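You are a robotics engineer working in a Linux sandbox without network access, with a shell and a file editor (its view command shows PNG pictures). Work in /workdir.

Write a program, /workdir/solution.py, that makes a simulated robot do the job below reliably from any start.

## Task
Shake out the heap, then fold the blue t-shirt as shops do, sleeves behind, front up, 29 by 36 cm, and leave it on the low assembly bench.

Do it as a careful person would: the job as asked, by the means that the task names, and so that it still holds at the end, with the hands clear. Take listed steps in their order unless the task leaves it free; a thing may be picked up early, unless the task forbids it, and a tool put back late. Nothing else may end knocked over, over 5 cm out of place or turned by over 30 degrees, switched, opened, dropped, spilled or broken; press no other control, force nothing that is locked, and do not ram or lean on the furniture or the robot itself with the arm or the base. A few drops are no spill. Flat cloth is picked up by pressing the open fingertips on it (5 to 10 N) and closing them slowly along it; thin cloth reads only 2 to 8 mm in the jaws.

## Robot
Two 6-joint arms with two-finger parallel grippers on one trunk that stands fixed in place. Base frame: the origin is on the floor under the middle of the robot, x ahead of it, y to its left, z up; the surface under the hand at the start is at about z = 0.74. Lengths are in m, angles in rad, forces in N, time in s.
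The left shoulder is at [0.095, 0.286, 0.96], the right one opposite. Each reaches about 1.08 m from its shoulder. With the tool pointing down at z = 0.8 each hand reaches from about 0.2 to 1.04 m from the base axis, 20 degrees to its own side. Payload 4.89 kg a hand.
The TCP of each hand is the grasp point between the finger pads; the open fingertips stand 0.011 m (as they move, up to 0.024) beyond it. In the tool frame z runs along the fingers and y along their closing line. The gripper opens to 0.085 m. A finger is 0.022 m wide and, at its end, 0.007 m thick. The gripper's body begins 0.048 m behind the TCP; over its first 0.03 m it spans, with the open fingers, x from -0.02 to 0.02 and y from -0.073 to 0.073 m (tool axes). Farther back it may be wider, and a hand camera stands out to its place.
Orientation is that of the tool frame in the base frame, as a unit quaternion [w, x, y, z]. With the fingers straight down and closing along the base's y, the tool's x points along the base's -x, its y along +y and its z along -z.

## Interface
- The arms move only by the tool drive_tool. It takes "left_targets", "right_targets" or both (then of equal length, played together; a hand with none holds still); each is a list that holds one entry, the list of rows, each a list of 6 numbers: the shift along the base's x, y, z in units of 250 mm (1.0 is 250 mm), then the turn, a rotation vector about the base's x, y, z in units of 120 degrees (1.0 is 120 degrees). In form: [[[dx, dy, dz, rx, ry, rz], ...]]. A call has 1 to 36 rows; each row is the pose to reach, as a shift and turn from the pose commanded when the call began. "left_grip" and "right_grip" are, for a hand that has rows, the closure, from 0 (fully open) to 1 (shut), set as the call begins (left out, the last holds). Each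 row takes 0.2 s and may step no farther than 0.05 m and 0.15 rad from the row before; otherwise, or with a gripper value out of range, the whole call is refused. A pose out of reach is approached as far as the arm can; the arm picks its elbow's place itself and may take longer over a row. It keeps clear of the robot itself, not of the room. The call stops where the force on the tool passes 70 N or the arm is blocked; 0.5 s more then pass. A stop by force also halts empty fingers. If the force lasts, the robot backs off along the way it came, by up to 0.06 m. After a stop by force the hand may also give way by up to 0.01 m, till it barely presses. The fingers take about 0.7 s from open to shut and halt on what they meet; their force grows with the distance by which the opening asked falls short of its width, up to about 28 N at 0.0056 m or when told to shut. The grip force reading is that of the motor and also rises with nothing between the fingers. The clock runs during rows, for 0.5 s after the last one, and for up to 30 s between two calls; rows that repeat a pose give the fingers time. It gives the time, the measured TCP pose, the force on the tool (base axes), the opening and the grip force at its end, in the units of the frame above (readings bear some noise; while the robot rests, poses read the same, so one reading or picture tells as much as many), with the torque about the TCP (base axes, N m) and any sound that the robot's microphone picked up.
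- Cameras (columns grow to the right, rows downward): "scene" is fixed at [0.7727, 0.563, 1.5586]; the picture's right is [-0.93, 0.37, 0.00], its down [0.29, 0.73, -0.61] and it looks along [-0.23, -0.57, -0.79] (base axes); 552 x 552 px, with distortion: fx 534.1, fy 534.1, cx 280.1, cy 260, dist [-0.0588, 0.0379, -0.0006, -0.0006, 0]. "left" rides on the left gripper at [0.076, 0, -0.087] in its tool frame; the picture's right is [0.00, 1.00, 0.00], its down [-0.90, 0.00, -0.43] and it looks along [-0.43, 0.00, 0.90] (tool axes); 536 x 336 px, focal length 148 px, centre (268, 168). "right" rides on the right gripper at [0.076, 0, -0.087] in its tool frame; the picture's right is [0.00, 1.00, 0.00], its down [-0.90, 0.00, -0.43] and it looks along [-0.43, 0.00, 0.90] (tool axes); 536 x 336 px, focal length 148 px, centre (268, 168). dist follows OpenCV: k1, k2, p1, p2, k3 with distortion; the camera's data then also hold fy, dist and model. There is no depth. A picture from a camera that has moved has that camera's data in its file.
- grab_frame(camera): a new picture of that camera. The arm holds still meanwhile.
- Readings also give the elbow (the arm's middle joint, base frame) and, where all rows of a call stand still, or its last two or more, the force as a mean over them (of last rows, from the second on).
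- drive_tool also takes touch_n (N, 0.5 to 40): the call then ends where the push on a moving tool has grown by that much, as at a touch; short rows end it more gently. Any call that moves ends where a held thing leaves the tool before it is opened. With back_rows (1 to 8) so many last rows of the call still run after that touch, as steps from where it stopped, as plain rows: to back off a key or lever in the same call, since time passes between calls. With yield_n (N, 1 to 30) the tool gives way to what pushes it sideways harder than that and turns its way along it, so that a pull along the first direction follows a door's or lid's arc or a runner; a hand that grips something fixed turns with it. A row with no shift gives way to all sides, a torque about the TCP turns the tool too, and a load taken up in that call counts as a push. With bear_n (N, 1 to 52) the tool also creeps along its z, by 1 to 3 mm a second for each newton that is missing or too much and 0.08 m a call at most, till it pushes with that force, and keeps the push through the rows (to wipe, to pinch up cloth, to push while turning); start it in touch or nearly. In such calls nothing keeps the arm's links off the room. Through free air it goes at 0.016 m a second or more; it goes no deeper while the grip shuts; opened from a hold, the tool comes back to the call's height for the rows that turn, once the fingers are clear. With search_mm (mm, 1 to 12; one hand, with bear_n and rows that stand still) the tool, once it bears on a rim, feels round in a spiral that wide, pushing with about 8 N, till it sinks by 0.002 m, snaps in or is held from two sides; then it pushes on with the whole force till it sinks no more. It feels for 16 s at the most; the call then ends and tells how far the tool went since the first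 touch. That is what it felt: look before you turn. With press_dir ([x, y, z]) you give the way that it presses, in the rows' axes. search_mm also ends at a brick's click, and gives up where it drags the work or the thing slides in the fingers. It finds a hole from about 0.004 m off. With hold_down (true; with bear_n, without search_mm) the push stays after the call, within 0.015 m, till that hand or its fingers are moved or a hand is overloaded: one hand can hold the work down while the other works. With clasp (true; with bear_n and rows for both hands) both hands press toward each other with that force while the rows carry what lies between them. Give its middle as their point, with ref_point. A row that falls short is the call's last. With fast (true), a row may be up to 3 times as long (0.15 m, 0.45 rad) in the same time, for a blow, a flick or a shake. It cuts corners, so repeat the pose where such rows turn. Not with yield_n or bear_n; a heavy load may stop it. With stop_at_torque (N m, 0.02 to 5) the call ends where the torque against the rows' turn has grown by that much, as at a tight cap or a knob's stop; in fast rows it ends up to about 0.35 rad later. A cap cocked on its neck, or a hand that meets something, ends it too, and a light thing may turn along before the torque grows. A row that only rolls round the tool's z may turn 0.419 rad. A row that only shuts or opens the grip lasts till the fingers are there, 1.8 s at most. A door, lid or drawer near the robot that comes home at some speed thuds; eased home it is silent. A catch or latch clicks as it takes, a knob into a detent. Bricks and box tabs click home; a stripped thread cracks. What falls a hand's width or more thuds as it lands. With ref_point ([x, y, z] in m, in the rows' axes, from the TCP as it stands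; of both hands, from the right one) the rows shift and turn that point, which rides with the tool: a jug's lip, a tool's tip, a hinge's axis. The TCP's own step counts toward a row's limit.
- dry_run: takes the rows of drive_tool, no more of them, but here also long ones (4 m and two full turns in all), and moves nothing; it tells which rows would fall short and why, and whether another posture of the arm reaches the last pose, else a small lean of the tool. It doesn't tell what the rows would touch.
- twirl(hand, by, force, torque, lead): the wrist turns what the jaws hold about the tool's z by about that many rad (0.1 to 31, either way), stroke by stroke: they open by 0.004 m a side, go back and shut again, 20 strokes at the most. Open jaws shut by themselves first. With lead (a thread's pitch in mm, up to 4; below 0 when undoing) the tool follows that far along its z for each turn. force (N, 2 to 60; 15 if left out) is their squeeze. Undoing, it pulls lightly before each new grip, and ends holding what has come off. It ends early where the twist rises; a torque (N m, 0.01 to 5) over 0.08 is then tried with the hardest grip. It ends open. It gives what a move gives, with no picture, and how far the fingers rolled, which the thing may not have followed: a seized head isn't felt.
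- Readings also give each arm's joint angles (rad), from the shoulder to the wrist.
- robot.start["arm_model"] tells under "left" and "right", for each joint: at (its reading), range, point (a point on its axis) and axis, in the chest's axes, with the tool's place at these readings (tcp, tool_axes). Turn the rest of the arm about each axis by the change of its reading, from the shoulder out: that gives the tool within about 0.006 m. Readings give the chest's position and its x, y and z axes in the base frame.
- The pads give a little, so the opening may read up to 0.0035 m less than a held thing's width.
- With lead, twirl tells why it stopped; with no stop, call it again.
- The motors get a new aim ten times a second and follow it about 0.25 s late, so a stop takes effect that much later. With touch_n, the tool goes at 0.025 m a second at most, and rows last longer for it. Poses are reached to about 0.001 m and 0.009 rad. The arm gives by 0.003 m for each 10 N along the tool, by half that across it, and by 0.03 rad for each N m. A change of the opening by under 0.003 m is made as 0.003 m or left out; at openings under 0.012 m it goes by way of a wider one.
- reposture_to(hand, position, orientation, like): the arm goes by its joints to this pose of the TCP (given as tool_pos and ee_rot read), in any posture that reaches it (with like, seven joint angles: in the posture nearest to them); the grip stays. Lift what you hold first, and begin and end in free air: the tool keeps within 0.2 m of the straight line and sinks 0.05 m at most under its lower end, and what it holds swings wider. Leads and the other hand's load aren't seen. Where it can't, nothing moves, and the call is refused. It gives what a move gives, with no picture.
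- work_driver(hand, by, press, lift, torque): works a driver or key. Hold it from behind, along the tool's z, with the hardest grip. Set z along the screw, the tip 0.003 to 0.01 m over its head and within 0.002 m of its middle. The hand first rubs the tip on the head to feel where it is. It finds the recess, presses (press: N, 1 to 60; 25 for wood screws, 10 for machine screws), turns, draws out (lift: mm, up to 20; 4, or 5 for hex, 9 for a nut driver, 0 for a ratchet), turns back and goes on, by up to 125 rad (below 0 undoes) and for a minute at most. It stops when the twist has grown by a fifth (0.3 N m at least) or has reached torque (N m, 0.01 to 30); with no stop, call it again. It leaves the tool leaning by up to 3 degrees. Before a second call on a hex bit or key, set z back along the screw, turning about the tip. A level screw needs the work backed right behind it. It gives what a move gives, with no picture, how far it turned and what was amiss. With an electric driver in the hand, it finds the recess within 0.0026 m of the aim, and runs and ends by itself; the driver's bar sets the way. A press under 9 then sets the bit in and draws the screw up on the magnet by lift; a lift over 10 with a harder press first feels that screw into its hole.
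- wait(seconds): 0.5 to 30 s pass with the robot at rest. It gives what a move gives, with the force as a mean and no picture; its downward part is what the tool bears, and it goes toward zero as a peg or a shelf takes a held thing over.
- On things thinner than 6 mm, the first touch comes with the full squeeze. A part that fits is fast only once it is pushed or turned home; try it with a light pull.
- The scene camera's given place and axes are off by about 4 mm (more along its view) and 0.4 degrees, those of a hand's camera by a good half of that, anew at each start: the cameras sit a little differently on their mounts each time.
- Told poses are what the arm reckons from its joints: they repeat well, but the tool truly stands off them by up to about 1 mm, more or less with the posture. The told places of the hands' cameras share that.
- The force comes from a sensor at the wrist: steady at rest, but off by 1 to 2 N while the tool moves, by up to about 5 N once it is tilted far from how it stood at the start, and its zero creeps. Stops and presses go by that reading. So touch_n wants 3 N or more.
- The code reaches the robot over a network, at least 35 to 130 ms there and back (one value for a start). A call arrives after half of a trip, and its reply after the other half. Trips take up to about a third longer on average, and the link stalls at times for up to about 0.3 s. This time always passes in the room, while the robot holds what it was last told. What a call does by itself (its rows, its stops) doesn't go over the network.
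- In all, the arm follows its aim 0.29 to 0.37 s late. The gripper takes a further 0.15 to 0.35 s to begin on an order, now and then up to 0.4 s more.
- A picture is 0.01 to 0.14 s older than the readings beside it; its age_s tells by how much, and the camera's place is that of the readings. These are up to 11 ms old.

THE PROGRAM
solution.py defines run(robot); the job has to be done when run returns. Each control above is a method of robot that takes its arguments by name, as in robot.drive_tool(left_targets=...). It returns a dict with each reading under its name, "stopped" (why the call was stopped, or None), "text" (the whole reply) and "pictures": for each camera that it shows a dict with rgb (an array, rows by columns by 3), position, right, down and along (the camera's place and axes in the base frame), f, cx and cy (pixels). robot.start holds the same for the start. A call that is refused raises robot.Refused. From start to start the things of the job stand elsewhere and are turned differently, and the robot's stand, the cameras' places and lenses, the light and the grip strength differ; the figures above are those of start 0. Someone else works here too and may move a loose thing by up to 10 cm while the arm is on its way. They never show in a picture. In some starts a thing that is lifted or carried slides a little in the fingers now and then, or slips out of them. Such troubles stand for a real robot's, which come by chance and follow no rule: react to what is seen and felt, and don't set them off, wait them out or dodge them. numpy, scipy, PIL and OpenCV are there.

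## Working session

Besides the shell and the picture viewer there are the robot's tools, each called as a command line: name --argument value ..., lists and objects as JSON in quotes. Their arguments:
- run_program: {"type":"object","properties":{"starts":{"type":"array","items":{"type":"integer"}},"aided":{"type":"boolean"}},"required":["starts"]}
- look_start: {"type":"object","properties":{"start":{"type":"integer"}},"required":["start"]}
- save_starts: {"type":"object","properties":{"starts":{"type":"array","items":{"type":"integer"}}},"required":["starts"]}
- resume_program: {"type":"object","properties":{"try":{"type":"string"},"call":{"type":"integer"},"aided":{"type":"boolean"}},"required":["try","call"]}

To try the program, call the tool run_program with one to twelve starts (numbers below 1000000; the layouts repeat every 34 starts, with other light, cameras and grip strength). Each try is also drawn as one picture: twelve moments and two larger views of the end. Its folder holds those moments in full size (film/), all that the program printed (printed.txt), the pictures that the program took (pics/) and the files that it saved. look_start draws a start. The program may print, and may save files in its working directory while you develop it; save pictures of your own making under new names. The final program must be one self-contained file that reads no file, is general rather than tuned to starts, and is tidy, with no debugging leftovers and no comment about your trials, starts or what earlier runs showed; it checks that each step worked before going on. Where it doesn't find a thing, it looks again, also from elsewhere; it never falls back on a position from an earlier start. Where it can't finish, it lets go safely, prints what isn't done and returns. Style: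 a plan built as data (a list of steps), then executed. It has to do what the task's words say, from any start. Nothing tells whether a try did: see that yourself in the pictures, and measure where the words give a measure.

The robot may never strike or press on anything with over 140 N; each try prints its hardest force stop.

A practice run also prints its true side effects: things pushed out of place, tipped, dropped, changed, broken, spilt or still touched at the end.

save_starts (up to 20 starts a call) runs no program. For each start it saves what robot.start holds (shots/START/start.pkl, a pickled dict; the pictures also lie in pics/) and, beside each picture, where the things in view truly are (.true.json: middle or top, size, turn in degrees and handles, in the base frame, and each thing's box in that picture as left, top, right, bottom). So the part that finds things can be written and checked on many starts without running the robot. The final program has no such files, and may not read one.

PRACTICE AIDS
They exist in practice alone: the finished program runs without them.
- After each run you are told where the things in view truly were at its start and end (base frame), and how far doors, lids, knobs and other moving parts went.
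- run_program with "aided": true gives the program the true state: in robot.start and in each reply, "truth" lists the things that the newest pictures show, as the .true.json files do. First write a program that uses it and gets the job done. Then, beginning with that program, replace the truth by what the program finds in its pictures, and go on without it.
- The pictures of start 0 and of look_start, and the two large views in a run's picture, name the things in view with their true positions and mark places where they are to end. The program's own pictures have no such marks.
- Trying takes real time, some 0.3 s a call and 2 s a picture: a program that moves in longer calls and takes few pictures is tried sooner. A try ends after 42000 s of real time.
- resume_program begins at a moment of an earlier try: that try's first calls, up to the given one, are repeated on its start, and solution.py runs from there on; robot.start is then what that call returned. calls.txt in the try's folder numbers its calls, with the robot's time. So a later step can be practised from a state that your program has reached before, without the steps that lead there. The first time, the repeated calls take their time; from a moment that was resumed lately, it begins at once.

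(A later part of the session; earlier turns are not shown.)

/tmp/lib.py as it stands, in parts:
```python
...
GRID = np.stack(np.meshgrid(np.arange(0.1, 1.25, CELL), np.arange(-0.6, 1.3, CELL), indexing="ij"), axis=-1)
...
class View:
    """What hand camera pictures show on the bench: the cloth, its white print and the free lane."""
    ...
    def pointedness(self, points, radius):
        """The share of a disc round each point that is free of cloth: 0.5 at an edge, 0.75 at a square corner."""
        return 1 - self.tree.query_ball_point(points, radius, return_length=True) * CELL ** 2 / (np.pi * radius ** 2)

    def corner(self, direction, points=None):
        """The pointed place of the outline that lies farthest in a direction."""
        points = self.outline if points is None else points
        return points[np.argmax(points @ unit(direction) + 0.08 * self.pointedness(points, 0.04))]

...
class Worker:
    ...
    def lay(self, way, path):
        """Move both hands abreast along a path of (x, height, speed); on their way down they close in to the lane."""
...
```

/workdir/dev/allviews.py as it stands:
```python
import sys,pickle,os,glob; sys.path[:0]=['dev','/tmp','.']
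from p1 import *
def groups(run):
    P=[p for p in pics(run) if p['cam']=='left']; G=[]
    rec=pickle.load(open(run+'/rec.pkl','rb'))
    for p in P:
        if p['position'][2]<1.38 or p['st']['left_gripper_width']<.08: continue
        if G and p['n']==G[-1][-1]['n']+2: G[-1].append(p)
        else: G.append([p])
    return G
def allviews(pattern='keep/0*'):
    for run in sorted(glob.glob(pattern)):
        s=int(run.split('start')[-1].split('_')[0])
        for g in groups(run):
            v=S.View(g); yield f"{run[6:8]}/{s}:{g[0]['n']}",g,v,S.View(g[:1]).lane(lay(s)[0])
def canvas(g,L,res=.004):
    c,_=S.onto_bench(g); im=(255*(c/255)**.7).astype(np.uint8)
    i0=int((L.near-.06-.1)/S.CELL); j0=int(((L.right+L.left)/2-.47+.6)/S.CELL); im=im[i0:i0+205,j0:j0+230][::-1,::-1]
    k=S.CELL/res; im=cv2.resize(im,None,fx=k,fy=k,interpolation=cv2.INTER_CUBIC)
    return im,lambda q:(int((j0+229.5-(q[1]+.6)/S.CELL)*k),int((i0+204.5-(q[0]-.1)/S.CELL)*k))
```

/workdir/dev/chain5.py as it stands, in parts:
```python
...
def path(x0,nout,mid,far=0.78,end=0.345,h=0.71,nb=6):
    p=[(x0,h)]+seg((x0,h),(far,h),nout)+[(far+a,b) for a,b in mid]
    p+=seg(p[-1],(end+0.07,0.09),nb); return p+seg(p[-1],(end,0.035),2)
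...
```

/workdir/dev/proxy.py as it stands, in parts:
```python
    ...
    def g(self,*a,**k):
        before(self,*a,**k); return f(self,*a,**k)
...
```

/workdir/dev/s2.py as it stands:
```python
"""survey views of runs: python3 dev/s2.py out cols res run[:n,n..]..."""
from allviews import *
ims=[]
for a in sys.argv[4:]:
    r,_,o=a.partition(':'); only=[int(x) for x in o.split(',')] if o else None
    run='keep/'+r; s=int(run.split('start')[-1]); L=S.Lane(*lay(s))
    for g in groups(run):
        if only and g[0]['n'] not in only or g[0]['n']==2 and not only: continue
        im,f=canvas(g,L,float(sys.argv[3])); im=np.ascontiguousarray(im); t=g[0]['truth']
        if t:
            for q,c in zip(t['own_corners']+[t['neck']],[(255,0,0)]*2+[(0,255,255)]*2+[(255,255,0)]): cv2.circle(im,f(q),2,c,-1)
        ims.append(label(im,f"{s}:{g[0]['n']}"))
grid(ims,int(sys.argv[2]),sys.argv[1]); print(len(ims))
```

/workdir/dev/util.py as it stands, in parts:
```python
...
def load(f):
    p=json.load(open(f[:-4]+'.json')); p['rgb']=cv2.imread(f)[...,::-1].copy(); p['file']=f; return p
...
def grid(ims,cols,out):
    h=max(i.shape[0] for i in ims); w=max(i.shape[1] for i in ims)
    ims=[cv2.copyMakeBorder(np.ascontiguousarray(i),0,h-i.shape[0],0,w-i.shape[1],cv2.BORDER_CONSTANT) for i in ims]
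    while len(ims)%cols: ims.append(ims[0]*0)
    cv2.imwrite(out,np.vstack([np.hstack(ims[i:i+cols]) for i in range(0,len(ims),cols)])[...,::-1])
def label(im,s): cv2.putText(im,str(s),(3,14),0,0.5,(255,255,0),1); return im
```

View /workdir/v/b.png

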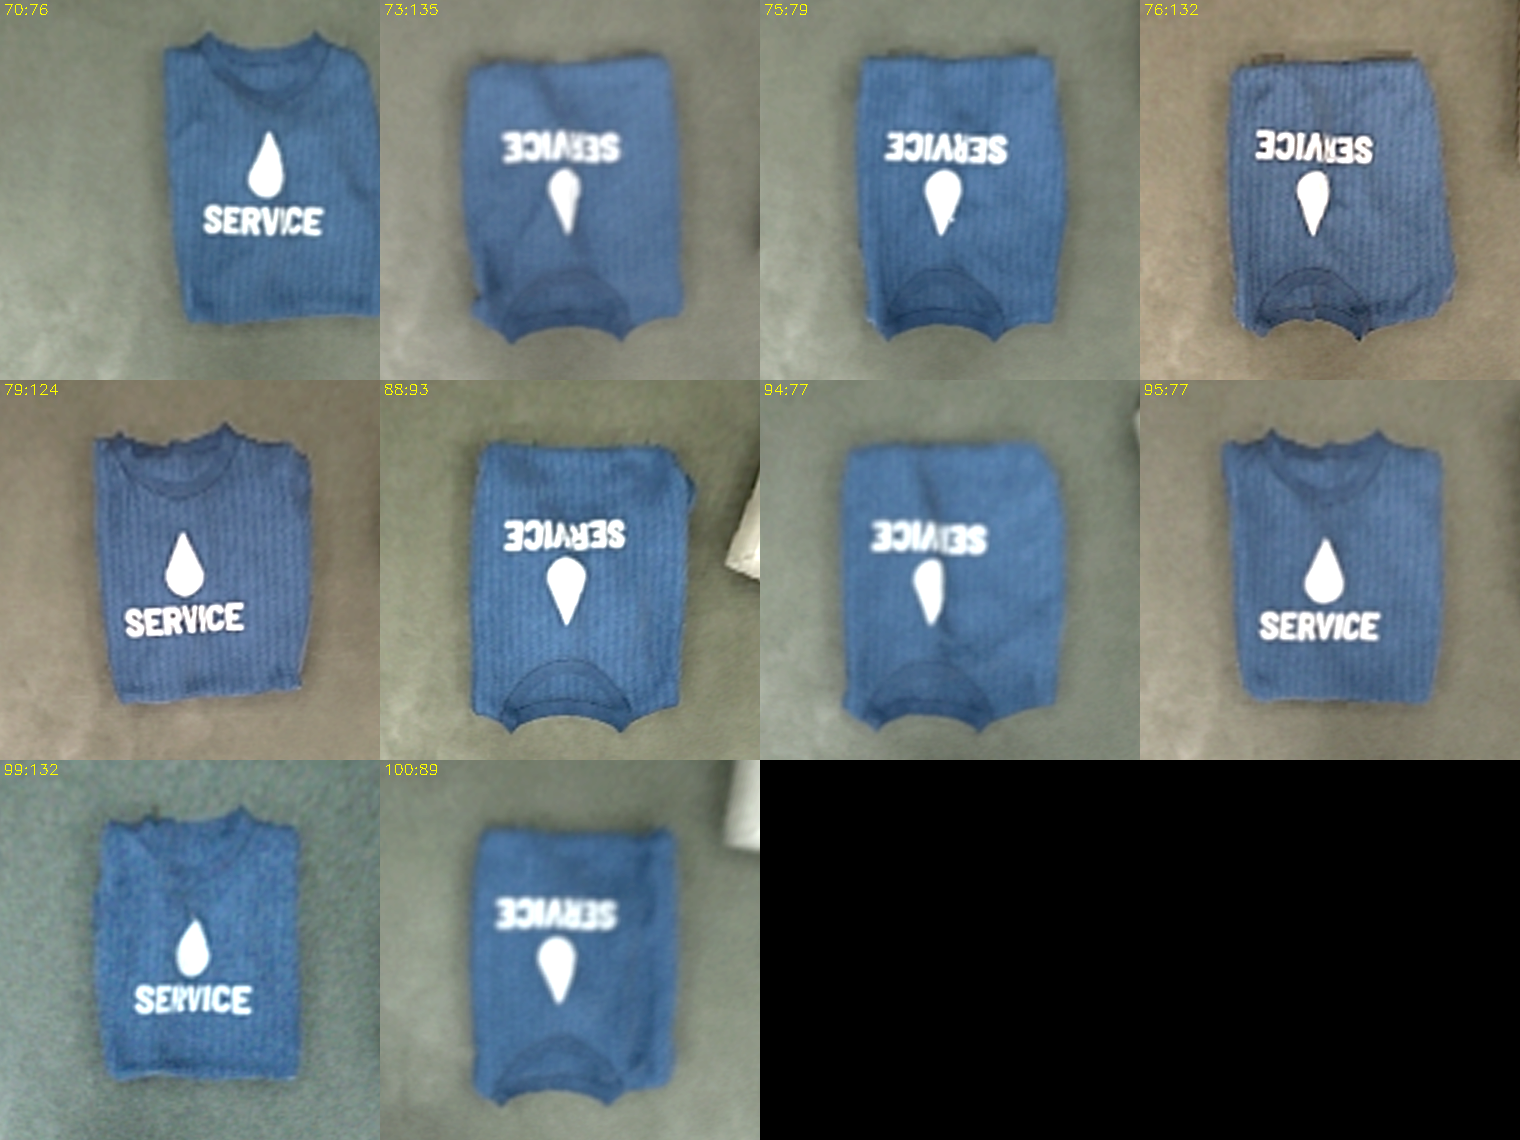

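```bash
cd /workdir; python3 dev/s2.py v/a.png 6 0.004 017_start92 017_start98; sed -n 55,72p keep/017_start98/log.txt | cut -c1-250
```

```text
28
51 [5100] t=120.4 shake n=8 L(0.600 0.696 1.457) w6.4 F(1.3 -1.6 1.9) R(0.598 0.274 1.455) w3.8 F(-0.7 0.2 0.0) 
52 pic scene  
53 [5473] t=126.5 lay/carry n=23 L(0.310 0.695 0.791) w6.1 F(0.5 -1.5 3.9) R(0.310 0.274 0.791) w3.2 F(-0.9 2.5 0.6) 
54 [5599] t=128.1 release n=1 L(0.310 0.695 0.791) w40.0 F(1.3 0.0 1.8) R(0.310 0.273 0.791) w40.3 F(-0.8 0.5 0.1) 
55 [5705] t=129.8 release n=3 L(0.310 0.696 0.940) w40.0 F(1.2 -0.9 0.2) R(0.310 0.273 0.870) w40.3 F(-1.1 1.4 -0.8) 
56 [5746] t=132.3 survey n=8 L(0.580 0.483 1.359) w85.1 F(0.7 -0.1 1.0) R(0.420 -0.340 1.099) w85.1 F(-0.1 0.1 -0.2) 
57 pic left survey 
   # STEP shake out the heap [0.236 0.158 0.872] area 0.086 print None way -1
58 [5782] t=135.3 pinch n=9 L(0.322 0.283 0.769) w49.9 F(1.2 0.6 2.3) 
59 [5860] t=137.0 pinch n=3 L(0.322 0.283 0.766) w49.9 F(1.3 -0.3 2.0) 
60 [6038] t=140.1 pinch n=1 L(0.322 0.283 0.766) w3.8 F(2.2 0.9 2.5) STOP stopped in row 1 (left hand): the force on the tool passed its limit a 
61 [6206] t=143.4 lift n=11 L(0.437 0.092 1.640) w3.8 F(1.0 -3.6 -1.8) 
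62 [6356] t=146.9 shake n=8 L(0.437 0.092 1.640) w3.8 F(0.8 -3.6 -1.6) 
63 [6468] t=150.1 carry n=12 L(0.436 0.752 1.121) w3.8 F(1.5 -0.6 1.0) 
64 [6517] t=151.7 pinch_trail_end n=4 R(0.405 0.202 1.020) w85.1 F(-0.5 -0.7 0.2) 
65 pic right pinch_trail_end 
66 [6588] t=153.9 pinch_trail_end/pinch n=5 R(0.449 0.369 0.768) w50.6 F(-0.2 0.0 0.4) 
67 [6637] t=155.5 pinch_trail_end/pinch n=3 R(0.449 0.369 0.763) w50.9 F(-0.5 -0.8 5.6) 
```

View /workdir/v/a.png

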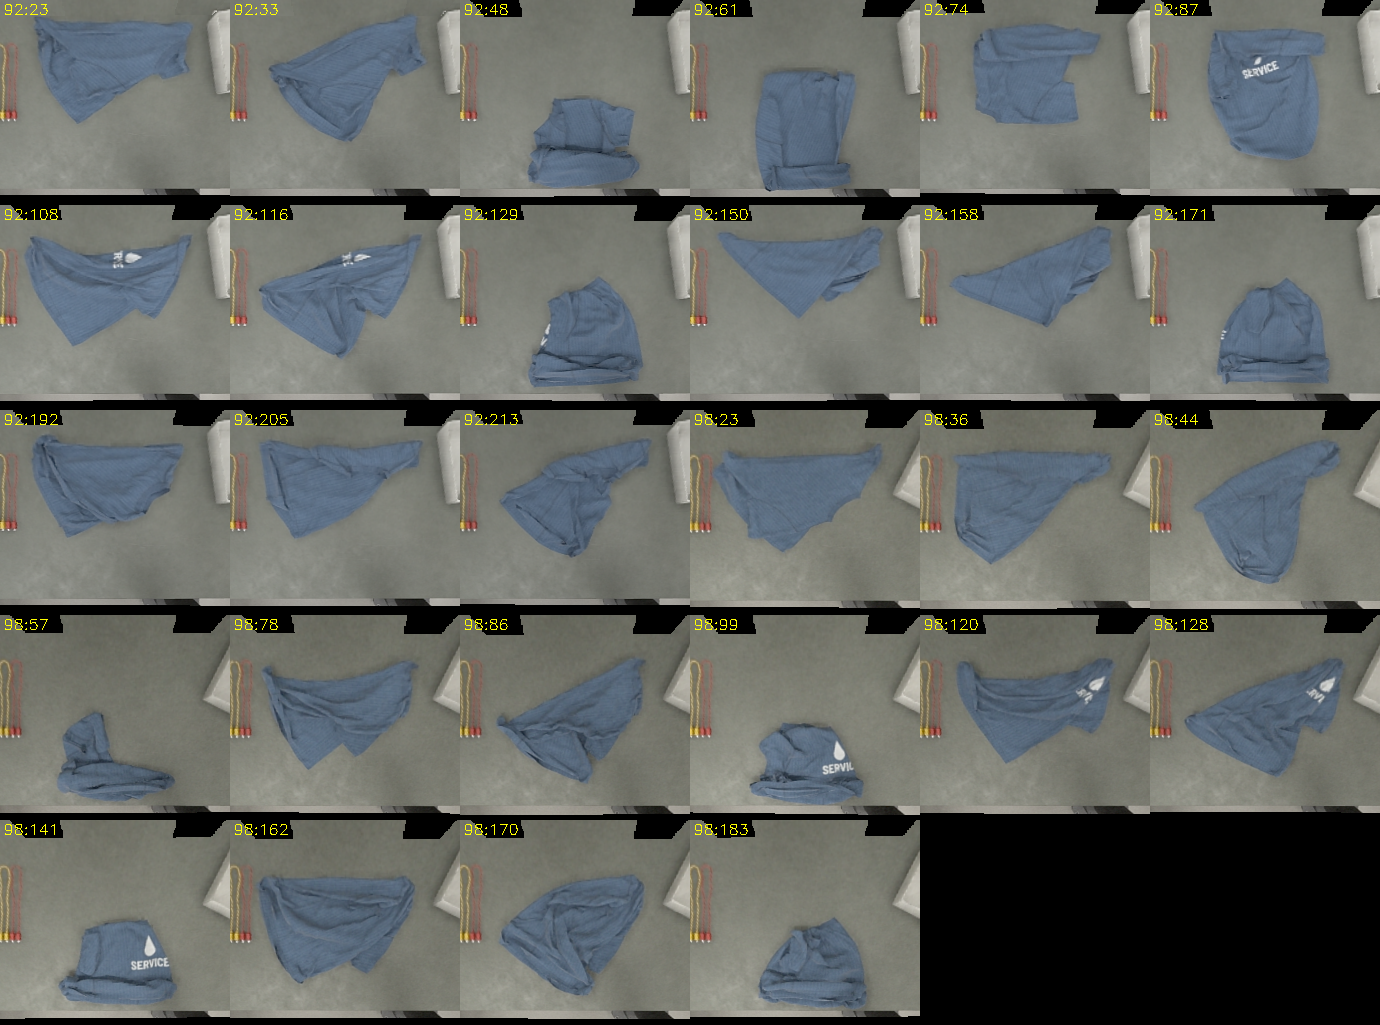

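```bash
cd /workdir; cat > dev/c7.py <<'EOF'
from allviews import *
import re
for run in sorted(glob.glob('keep/01[26]*')):
    L=open(run+'/log.txt').read().split('\n'); G={g[0]['n']:g for g in groups(run)}
    last=None
    for i,l in enumerate(L):
        m=re.match(r'(\d+) pic left survey',l)
        if m and int(m[1]) in G: last=int(m[1])
        if 'STEP shake' in l:
            sp=[];nxt=None;res=None
            for k in L[i+1:]:
                if 'STEP' in k: res=k.split('STEP ')[1][:20]; break
                m=re.match(r'(\d+) pic left survey',k)
                if m and int(m[1]) in G: nxt=int(m[1])
                if '# spots' in k:
                    d=list(eval(k.split('spots ')[1]).values())[0][1]; sp.append(d)
            if nxt is None: continue
            t=G[last][0]['truth']; t2=G[nxt][0]['truth']; v=S.View(G[nxt]); oc=np.array(t2['own_corners']+[t2['neck']])[:,:2]
            def nm(q): d=np.linalg.norm(oc-q,axis=1); return 'HHSSN'[d.argmin()]+f'{d.min():.2f}'
            print(run[5:],last,'->',nxt,'first',sp[0],'| ends L',nm(v.corner([.3,1])),'R',nm(v.corner([.3,-1])),'near',nm(v.corner([-1,0])),'|',res)
EOF
python3 dev/c7.py
```

```text
012_start1 2 -> 23 first [0.11, 0.17, 0.02, 0.17] | ends L S0.06 R H0.01 near S0.02 | spread the sleeves [
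012_start12 2 -> 23 first [0.11, 0.17, 0.01, 0.17] | ends L S0.02 R S0.02 near H0.01 | spread the shoulders
012_start16 2 -> 23 first [0.11, 0.17, 0.02, 0.17] | ends L S0.07 R H0.03 near S0.02 | spread the sleeves [
012_start29 2 -> 23 first [0.04, 0.08, 0.19, 0.14] | ends L H0.07 R S0.03 near H0.01 | shake out the heap [
012_start29 23 -> 44 first [0.34, 0.02, 0.48, 0.14] | ends L H0.04 R S0.13 near H0.00 | spread the sleeves [
012_start29 70 -> 91 first [0.5, 0.65, 0.2, 0.02] | ends L S0.06 R H0.01 near S0.02 | spread the sleeves [
012_start3 2 -> 23 first [0.05, 0.08, 0.2, 0.14] | ends L H0.08 R S0.02 near H0.01 | shake out the heap [
012_start3 23 -> 46 first [0.35, 0.01, 0.48, 0.25] | ends L H0.03 R N0.07 near H0.02 | spread the sleeves [
012_start3 59 -> 82 first [0.02, 0.39, 0.25, 0.55] | ends L H0.03 R S0.05 near S0.02 | spread the sleeves [
012_start30 2 -> 23 first [0.04, 0.07, 0.19, 0.13] | ends L H0.04 R S0.02 near H0.01 | spread the sleeves [
016_start34 2 -> 23 first [0.04, 0.07, 0.19, 0.13] | ends L H0.11 R S0.02 near H0.01 | spread the shoulders
016_start36 2 -> 23 first [0.04, 0.07, 0.19, 0.13] | ends L H0.12 R S0.11 near H0.01 | draw the hem within 
016_start36 33 -> 56 first [0.32, 0.02, 0.46, 0.06] | ends L H0.02 R N0.04 near H0.02 | draw the hem within 
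016_start37 2 -> 23 first [0.05, 0.08, 0.19, 0.14] | ends L H0.11 R S0.02 near S0.18 | spread the sleeves [
016_start42 2 -> 23 first [0.05, 0.08, 0.19, 0.14] | ends L H0.08 R S0.01 near N0.07 | spread the sleeves [
016_start43 2 -> 23 first [0.11, 0.17, 0.02, 0.17] | ends L S0.04 R H0.02 near S0.03 | spread the sleeves [
016_start43 87 -> 108 first [0.18, 0.09, 0.14, 0.06] | ends L H0.13 R S0.07 near S0.03 | spread the sleeves [
016_start44 2 -> 23 first [0.05, 0.08, 0.2, 0.14] | ends L H0.04 R S0.15 near H0.02 | draw the hem within 
016_start44 72 -> 87 first [0.32, 0.29, 0.17, 0.22] | ends L N0.10 R S0.07 near S0.10 | shake out the heap [
016_start44 87 -> 102 first [0.11, 0.11, 0.04, 0.13] | ends L N0.10 R S0.04 near H0.03 | shake out the heap [
016_start44 102 -> 115 first [0.02, 0.19, 0.2, 0.11] | ends L N0.05 R S0.15 near S0.08 | shake out the heap [
016_start44 115 -> 136 first [0.19, 0.08, 0.02, 0.2] | ends L S0.03 R H0.05 near S0.01 | spread the sleeves [
016_start48 2 -> 23 first [0.05, 0.08, 0.2, 0.14] | ends L H0.01 R S0.03 near H0.02 | spread the sleeves [
016_start48 61 -> 82 first [0.27, 0.21, 0.42, 0.01] | ends L S0.02 R H0.01 near S0.02 | spread the sleeves [
016_start48 136 -> 157 first [0.32, 0.23, 0.18, 0.2] | ends L S0.22 R S0.04 near H0.00 | spread the shoulders
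016_start48 172 -> 193 first [0.01, 0.31, 0.39, 0.03] | ends L H0.06 R S0.06 near H0.02 | spread the sleeves [
016_start51 2 -> 23 first [0.16, 0.13, 0.02, 0.06] | ends L S0.08 R H0.01 near S0.02 | spread the sleeves [
016_start51 77 -> 98 first [0.06, 0.24, 0.21, 0.09] | ends L N0.12 R H0.01 near H0.01 | shake out the heap [
016_start51 98 -> 121 first [0.41, 0.02, 0.46, 0.6] | ends L H0.04 R S0.01 near S0.03 | spread the sleeves [
016_start54 2 -> 23 first [0.12, 0.17, 0.01, 0.18] | ends L S0.07 R H0.01 near S0.02 | spread the sleeves [
016_start54 77 -> 98 first [0.05, 0.26, 0.25, 0.14] | ends L H0.06 R N0.05 near H0.01 | draw the hem within 
016_start54 119 -> 140 first [0.22, 0.01, 0.09, 0.21] | ends L H0.07 R S0.02 near S0.02 | spread the sleeves [
016_start55 2 -> 23 first [0.16, 0.14, 0.03, 0.07] | ends L S0.06 R H0.00 near S0.02 | spread the sleeves [
016_start60 2 -> 23 first [0.11, 0.17, 0.01, 0.18] | ends L S0.04 R H0.01 near S0.02 | spread the sleeves [
016_start60 77 -> 98 first [0.09, 0.3, 0.26, 0.1] | ends L N0.15 R H0.18 near S0.03 | shake out the heap [
016_start60 98 -> 119 first [0.22, 0.39, 0.13, 0.34] | ends L S0.06 R H0.05 near S0.11 | spread the sleeves [
016_start60 165 -> 180 first [0.38, 0.02, 0.15, 0.34] | ends L H0.08 R S0.10 near H0.06 | shake out the heap [
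016_start63 2 -> 23 first [0.05, 0.08, 0.2, 0.14] | ends L H0.05 R S0.03 near S0.12 | spread the sleeves [
016_start63 61 -> 82 first [0.46, 0.02, 0.19, 0.46] | ends L H0.06 R S0.02 near S0.02 | spread the sleeves [
016_start63 136 -> 157 first [0.3, 0.05, 0.11, 0.23] | ends L N0.11 R H0.07 near H0.02 | shake out the heap [
016_start63 157 -> 172 first [0.22, 0.03, 0.51, 0.17] | ends L H0.11 R S0.02 near S0.11 | spread the shoulders
```

```bash
cd /workdir; python3 dev/s2.py v/a.png 6 0.004 017_start70:23,33,48 017_start73:23,33,56,66,81,94,107 017_start76:23,31,44,57,78,91,104 017_start79:23,31,44,57,70,83,96 017_start99:23,33,48,61,76,89,104
```

```text
31
```

View /workdir/v/a.png

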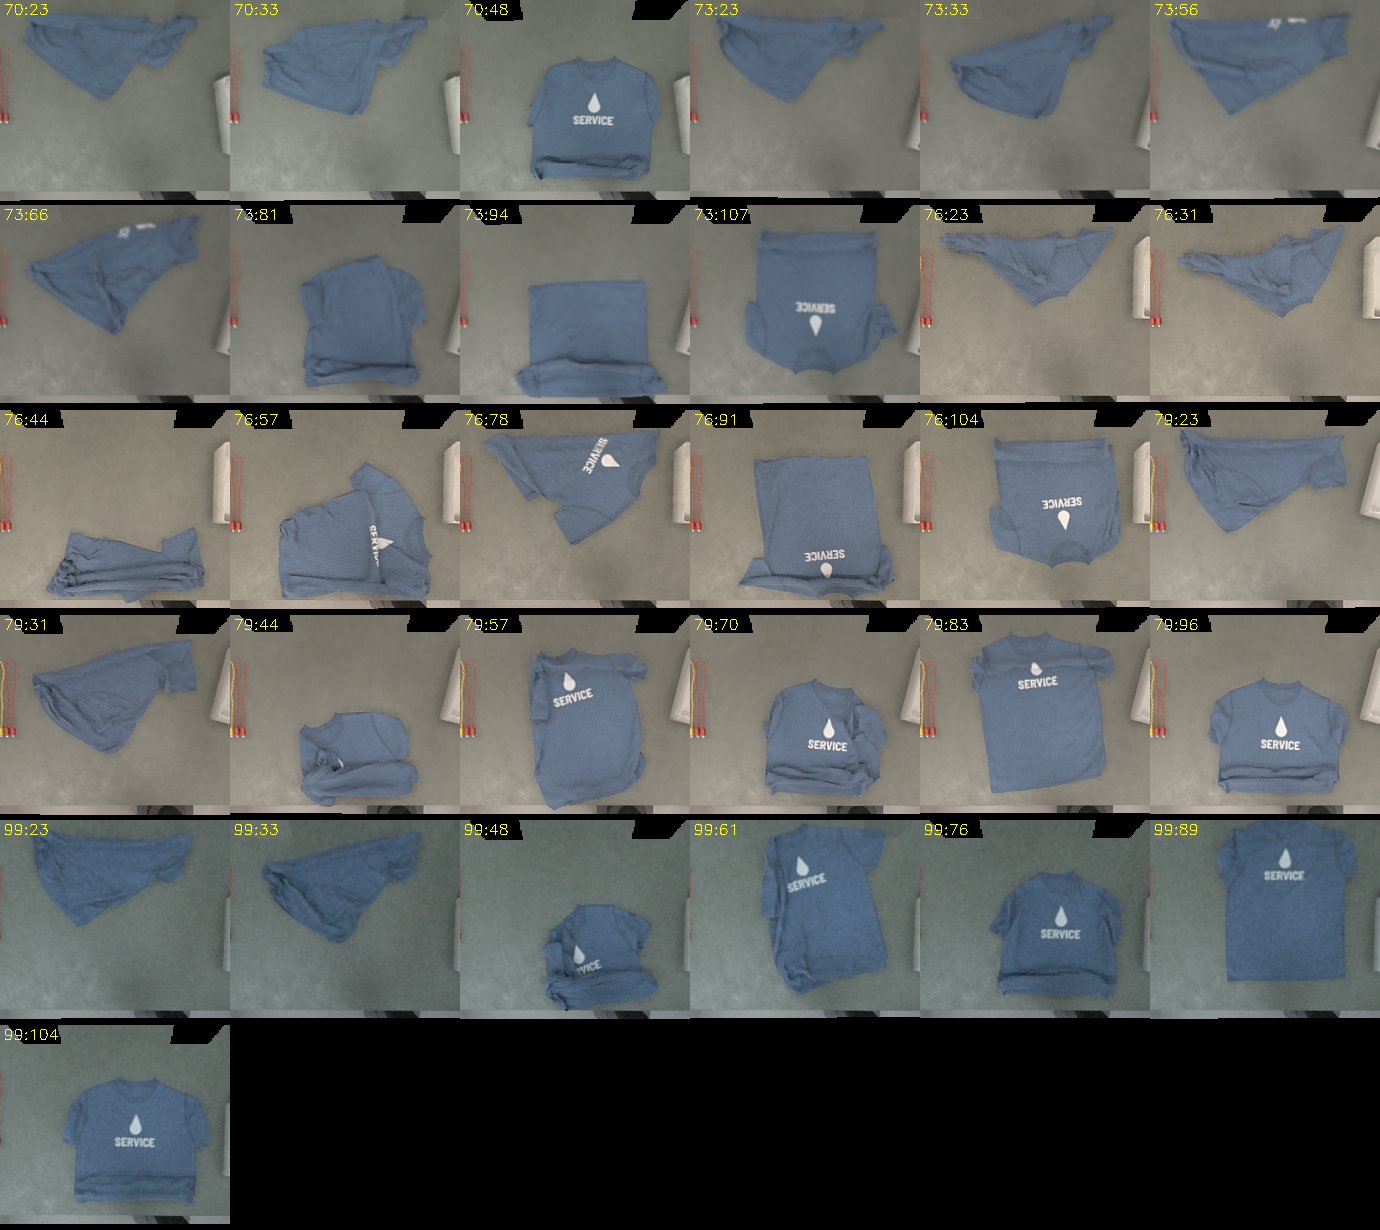

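```bash
cd /workdir; cat > dev/h1.py <<'EOF'
from allviews import *
H=[]
for run in sorted(glob.glob('keep/01[1267]*')):
    s=int(run.split('start')[-1])
    try: g=groups(run)[0]
    except Exception as e: print(run,e); continue
    if g[0]['n']>3: continue
    if not os.path.exists(f'shots/{s%34}/pics/000_scene.true.json'):
        f=glob.glob(f'shots/{s%34}/**/*scene*.true.json',recursive=True)[0]
    else: f=f'shots/{s%34}/pics/000_scene.true.json'
    import json
    T=json.load(open(f)); T=T if isinstance(T,list) else T.get('things',T)
    t=[t for t in T if 'shirt' in t['name']][0]
    H.append((run[5:],g,np.array(t['own_corners']),lay(s)))
pickle.dump(H,open('/tmp/heaps.pkl','wb')); print(len(H))
ims=[]
for name,g,oc,L in [H[i] for i in range(0,len(H),3)]:
    v=S.View(g); c=v.cells.mean(0)
    im,f=top(g[0],c,(.2,.2),.2/170); im=np.ascontiguousarray(im)
    for q,col in zip(oc,[(255,0,0)]*2+[(0,255,255)]*2): cv2.circle(im,f(q),3,col,-1)
    for q in v.outline[::2]: cv2.circle(im,f(q),0,(255,255,0),-1)
    sc=v.pointedness(v.outline,.06)+.3*np.linalg.norm(v.outline-c,axis=1); cv2.circle(im,f(v.outline[sc.argmax()]),6,(0,255,0),1)
    ims.append(label(im,name))
grid(ims,4,'v/a.png')
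EOF
python3 dev/h1.py
```

```text
36
```

View /workdir/v/a.png

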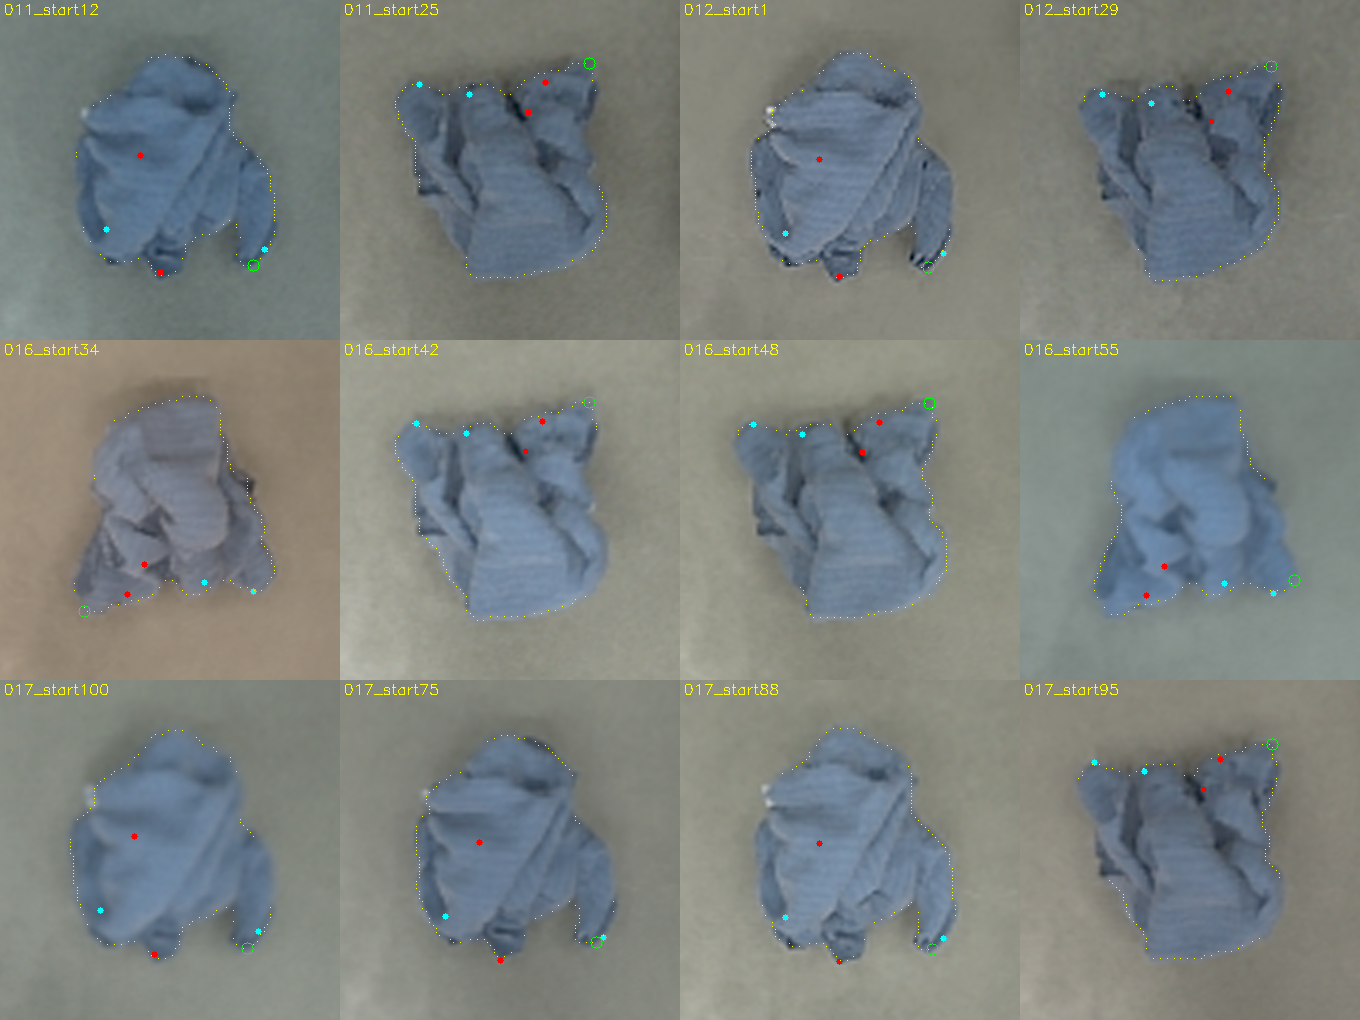

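```bash
cd /workdir; cat > dev/h2.py <<'EOF'
from allviews import *
from scipy import ndimage
H=pickle.load(open('/tmp/heaps.pkl','rb')); V=[(n,S.View(g),oc,L) for n,g,oc,L in H]
def typ(n):
    s=int(n.split('start')[-1])%34
    return 'A' if s in (0,2,4,5,6,10,11,17,21,22,24,31) else 'B' if s in (1,7,9,12,13,16,20,26,32) else 'C'
def report(name,fn):
    r={'A':[],'B':[],'C':[]}
    for n,v,oc,L in V:
        sc=fn(v); near=np.linalg.norm(v.outline-oc[2,:2],axis=1)<.045
        r[typ(n)].append(sc[near].max()-sc[np.linalg.norm(v.outline-oc[2,:2],axis=1)>.07].max())
    print(name.ljust(22),' '.join(f"{k}: min{min(x):+.3f} mean{np.mean(x):+.3f} win{np.mean(np.array(x)>0):.2f}" for k,x in r.items()))
for rad in (.02,.03,.04,.05,.06,.08,.1,.12):
    report(f'pt{rad}',lambda v:v.pointedness(v.outline,rad))
report('dist',lambda v:np.linalg.norm(v.outline-v.cells.mean(0),axis=1))
def opened(v,r):
    d=ndimage.distance_transform_edt(v.cloth)*S.CELL; core=S.GRID[d>r]
    return S.cKDTree(core).query(v.outline)[0]-r
for r in (.02,.025,.03,.035,.04,.05,.06): report(f'open{r}',lambda v:opened(v,r))
EOF
python3 dev/h2.py
```

```text
pt0.02                 A: min-0.076 mean-0.042 win0.00 B: min-0.025 mean+0.007 win0.50 C: min-0.089 mean-0.047 win0.00
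pt0.03                 A: min-0.068 mean-0.039 win0.00 B: min+0.040 mean+0.058 win1.00 C: min-0.062 mean-0.048 win0.00
pt0.04                 A: min-0.051 mean-0.026 win0.00 B: min+0.057 mean+0.071 win1.00 C: min-0.051 mean-0.037 win0.00
pt0.05                 A: min-0.037 mean-0.013 win0.17 B: min+0.071 mean+0.083 win1.00 C: min-0.037 mean-0.024 win0.00
pt0.06                 A: min-0.023 mean-0.005 win0.25 B: min+0.078 mean+0.095 win1.00 C: min-0.025 mean-0.014 win0.00
pt0.08                 A: min-0.017 mean-0.009 win0.00 B: min+0.082 mean+0.099 win1.00 C: min-0.018 mean-0.011 win0.00
pt0.1                  A: min-0.032 mean-0.025 win0.00 B: min+0.080 mean+0.087 win1.00 C: min-0.029 mean-0.024 win0.00
pt0.12                 A: min-0.037 mean-0.031 win0.00 B: min+0.048 mean+0.059 win1.00 C: min-0.030 mean-0.024 win0.00
dist                   A: min-0.011 mean-0.007 win0.00 B: min+0.007 mean+0.011 win1.00 C: min-0.004 mean+0.001 win0.58
open0.02               A: min-0.007 mean-0.003 win0.00 B: min+0.012 mean+0.015 win1.00 C: min-0.005 mean-0.004 win0.00
open0.025              A: min-0.009 mean-0.004 win0.00 B: min+0.024 mean+0.029 win1.00 C: min-0.007 mean-0.005 win0.00
open0.03               A: min-0.004 mean-0.000 win0.33 B: min+0.027 mean+0.031 win1.00 C: min-0.007 mean-0.003 win0.00
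open0.035              A: min-0.001 mean+0.003 win0.75 B: min+0.027 mean+0.033 win1.00 C: min+0.000 mean+0.005 win0.83
open0.04               A: min+0.000 mean+0.004 win0.75 B: min+0.028 mean+0.033 win1.00 C: min+0.002 mean+0.007 win1.00
open0.05               A: min-0.010 mean-0.003 win0.08 B: min+0.029 mean+0.036 win1.00 C: min-0.008 mean-0.002 win0.33
open0.06               A: min-0.029 mean-0.024 win0.00 B: min+0.030 mean+0.035 win1.00 C: min-0.020 mean-0.016 win0.00
```

```bash
cd /workdir; cat > dev/h3.py <<'EOF'
from allviews import *
from scipy import ndimage
H=pickle.load(open('/tmp/heaps.pkl','rb')); V=[(n,S.View(g),oc,L) for n,g,oc,L in H]
def typ(n):
    s=int(n.split('start')[-1])%34
    return 'A' if s in (0,2,4,5,6,10,11,17,21,22,24,31) else 'B' if s in (1,7,9,12,13,16,20,26,32) else 'C'
D=[]
for n,v,oc,L in V:
    d=ndimage.distance_transform_edt(v.cloth)-ndimage.distance_transform_edt(~v.cloth); D.append(S.CELL*ndimage.gaussian_filter(d-.5*np.sign(d),.7))
for r1 in (.014,.017,.02,.023):
  for r2 in (.03,.034,.038,.042,.046):
    r={'A':[],'B':[],'C':[]}; e={'A':[],'B':[],'C':[]}
    for (n,v,oc,L),d in zip(V,D):
        P=S.GRID[d>r1]; sc=S.cKDTree(S.GRID[d>r2]).query(P)[0]; ds=np.linalg.norm(P-oc[2,:2],axis=1)
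        r[typ(n)].append((sc[ds<.05].max() if (ds<.05).any() else 0)-sc[ds>.07].max()); e[typ(n)].append(ds[sc.argmax()])
    print(r1,r2,' '.join(f"{k}: min{min(x):+.3f} mean{np.mean(x):+.3f} win{np.mean(np.array(x)>0):.2f} d{np.median(e[k]):.3f}" for k,x in r.items()))
EOF
python3 dev/h3.py
```

```text
0.014 0.03 A: min+0.002 mean+0.006 win1.00 d0.019 B: min+0.023 mean+0.030 win1.00 d0.015 C: min+0.002 mean+0.006 win1.00 d0.020
0.014 0.034 A: min+0.005 mean+0.008 win1.00 d0.019 B: min+0.027 mean+0.030 win1.00 d0.015 C: min+0.005 mean+0.011 win1.00 d0.020
0.014 0.038 A: min+0.005 mean+0.008 win1.00 d0.019 B: min+0.025 mean+0.031 win1.00 d0.015 C: min+0.006 mean+0.010 win1.00 d0.020
0.014 0.042 A: min+0.003 mean+0.006 win1.00 d0.019 B: min+0.027 mean+0.033 win1.00 d0.015 C: min+0.003 mean+0.008 win1.00 d0.020
0.014 0.046 A: min-0.009 mean-0.000 win0.50 d0.107 B: min+0.030 mean+0.034 win1.00 d0.015 C: min-0.003 mean+0.003 win0.83 d0.020
0.017 0.03 A: min+0.002 mean+0.007 win1.00 d0.021 B: min+0.016 mean+0.023 win1.00 d0.020 C: min+0.003 mean+0.007 win1.00 d0.022
0.017 0.034 A: min+0.002 mean+0.009 win1.00 d0.021 B: min+0.019 mean+0.023 win1.00 d0.020 C: min+0.008 mean+0.012 win1.00 d0.022
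0.017 0.038 A: min+0.005 mean+0.008 win1.00 d0.022 B: min+0.019 mean+0.025 win1.00 d0.020 C: min+0.008 mean+0.010 win1.00 d0.022
0.017 0.042 A: min+0.003 mean+0.007 win1.00 d0.022 B: min+0.021 mean+0.027 win1.00 d0.020 C: min+0.006 mean+0.009 win1.00 d0.022
0.017 0.046 A: min-0.006 mean+0.000 win0.50 d0.106 B: min+0.027 mean+0.029 win1.00 d0.020 C: min-0.003 mean+0.003 win0.92 d0.022
0.02 0.03 A: min+0.005 mean+0.007 win1.00 d0.025 B: min+0.010 mean+0.018 win1.00 d0.029 C: min+0.003 mean+0.007 win1.00 d0.027
0.02 0.034 A: min+0.006 mean+0.009 win1.00 d0.025 B: min+0.013 mean+0.018 win1.00 d0.029 C: min+0.009 mean+0.012 win1.00 d0.027
0.02 0.038 A: min+0.005 mean+0.008 win1.00 d0.025 B: min+0.012 mean+0.020 win1.00 d0.029 C: min+0.006 mean+0.011 win1.00 d0.027
0.02 0.042 A: min+0.003 mean+0.007 win1.00 d0.025 B: min+0.015 mean+0.023 win1.00 d0.029 C: min+0.004 mean+0.009 win1.00 d0.027
0.02 0.046 A: min-0.008 mean+0.000 win0.67 d0.028 B: min+0.021 mean+0.025 win1.00 d0.029 C: min-0.003 mean+0.004 win0.92 d0.027
0.023 0.03 A: min+0.003 mean+0.006 win1.00 d0.028 B: min-0.016 mean-0.004 win0.50 d0.051 C: min+0.003 mean+0.006 win1.00 d0.028
0.023 0.034 A: min+0.005 mean+0.008 win1.00 d0.028 B: min-0.022 mean-0.006 win0.50 d0.050 C: min+0.009 mean+0.011 win1.00 d0.028
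0.023 0.038 A: min+0.003 mean+0.007 win1.00 d0.028 B: min-0.025 mean-0.008 win0.50 d0.050 C: min+0.006 mean+0.010 win1.00 d0.028
0.023 0.042 A: min-0.000 mean+0.005 win0.92 d0.029 B: min-0.032 mean-0.009 win0.50 d0.050 C: min+0.003 mean+0.009 win1.00 d0.028
0.023 0.046 A: min-0.008 mean-0.001 win0.50 d0.107 B: min-0.041 mean-0.012 win0.50 d0.050 C: min-0.003 mean+0.003 win0.92 d0.028
```

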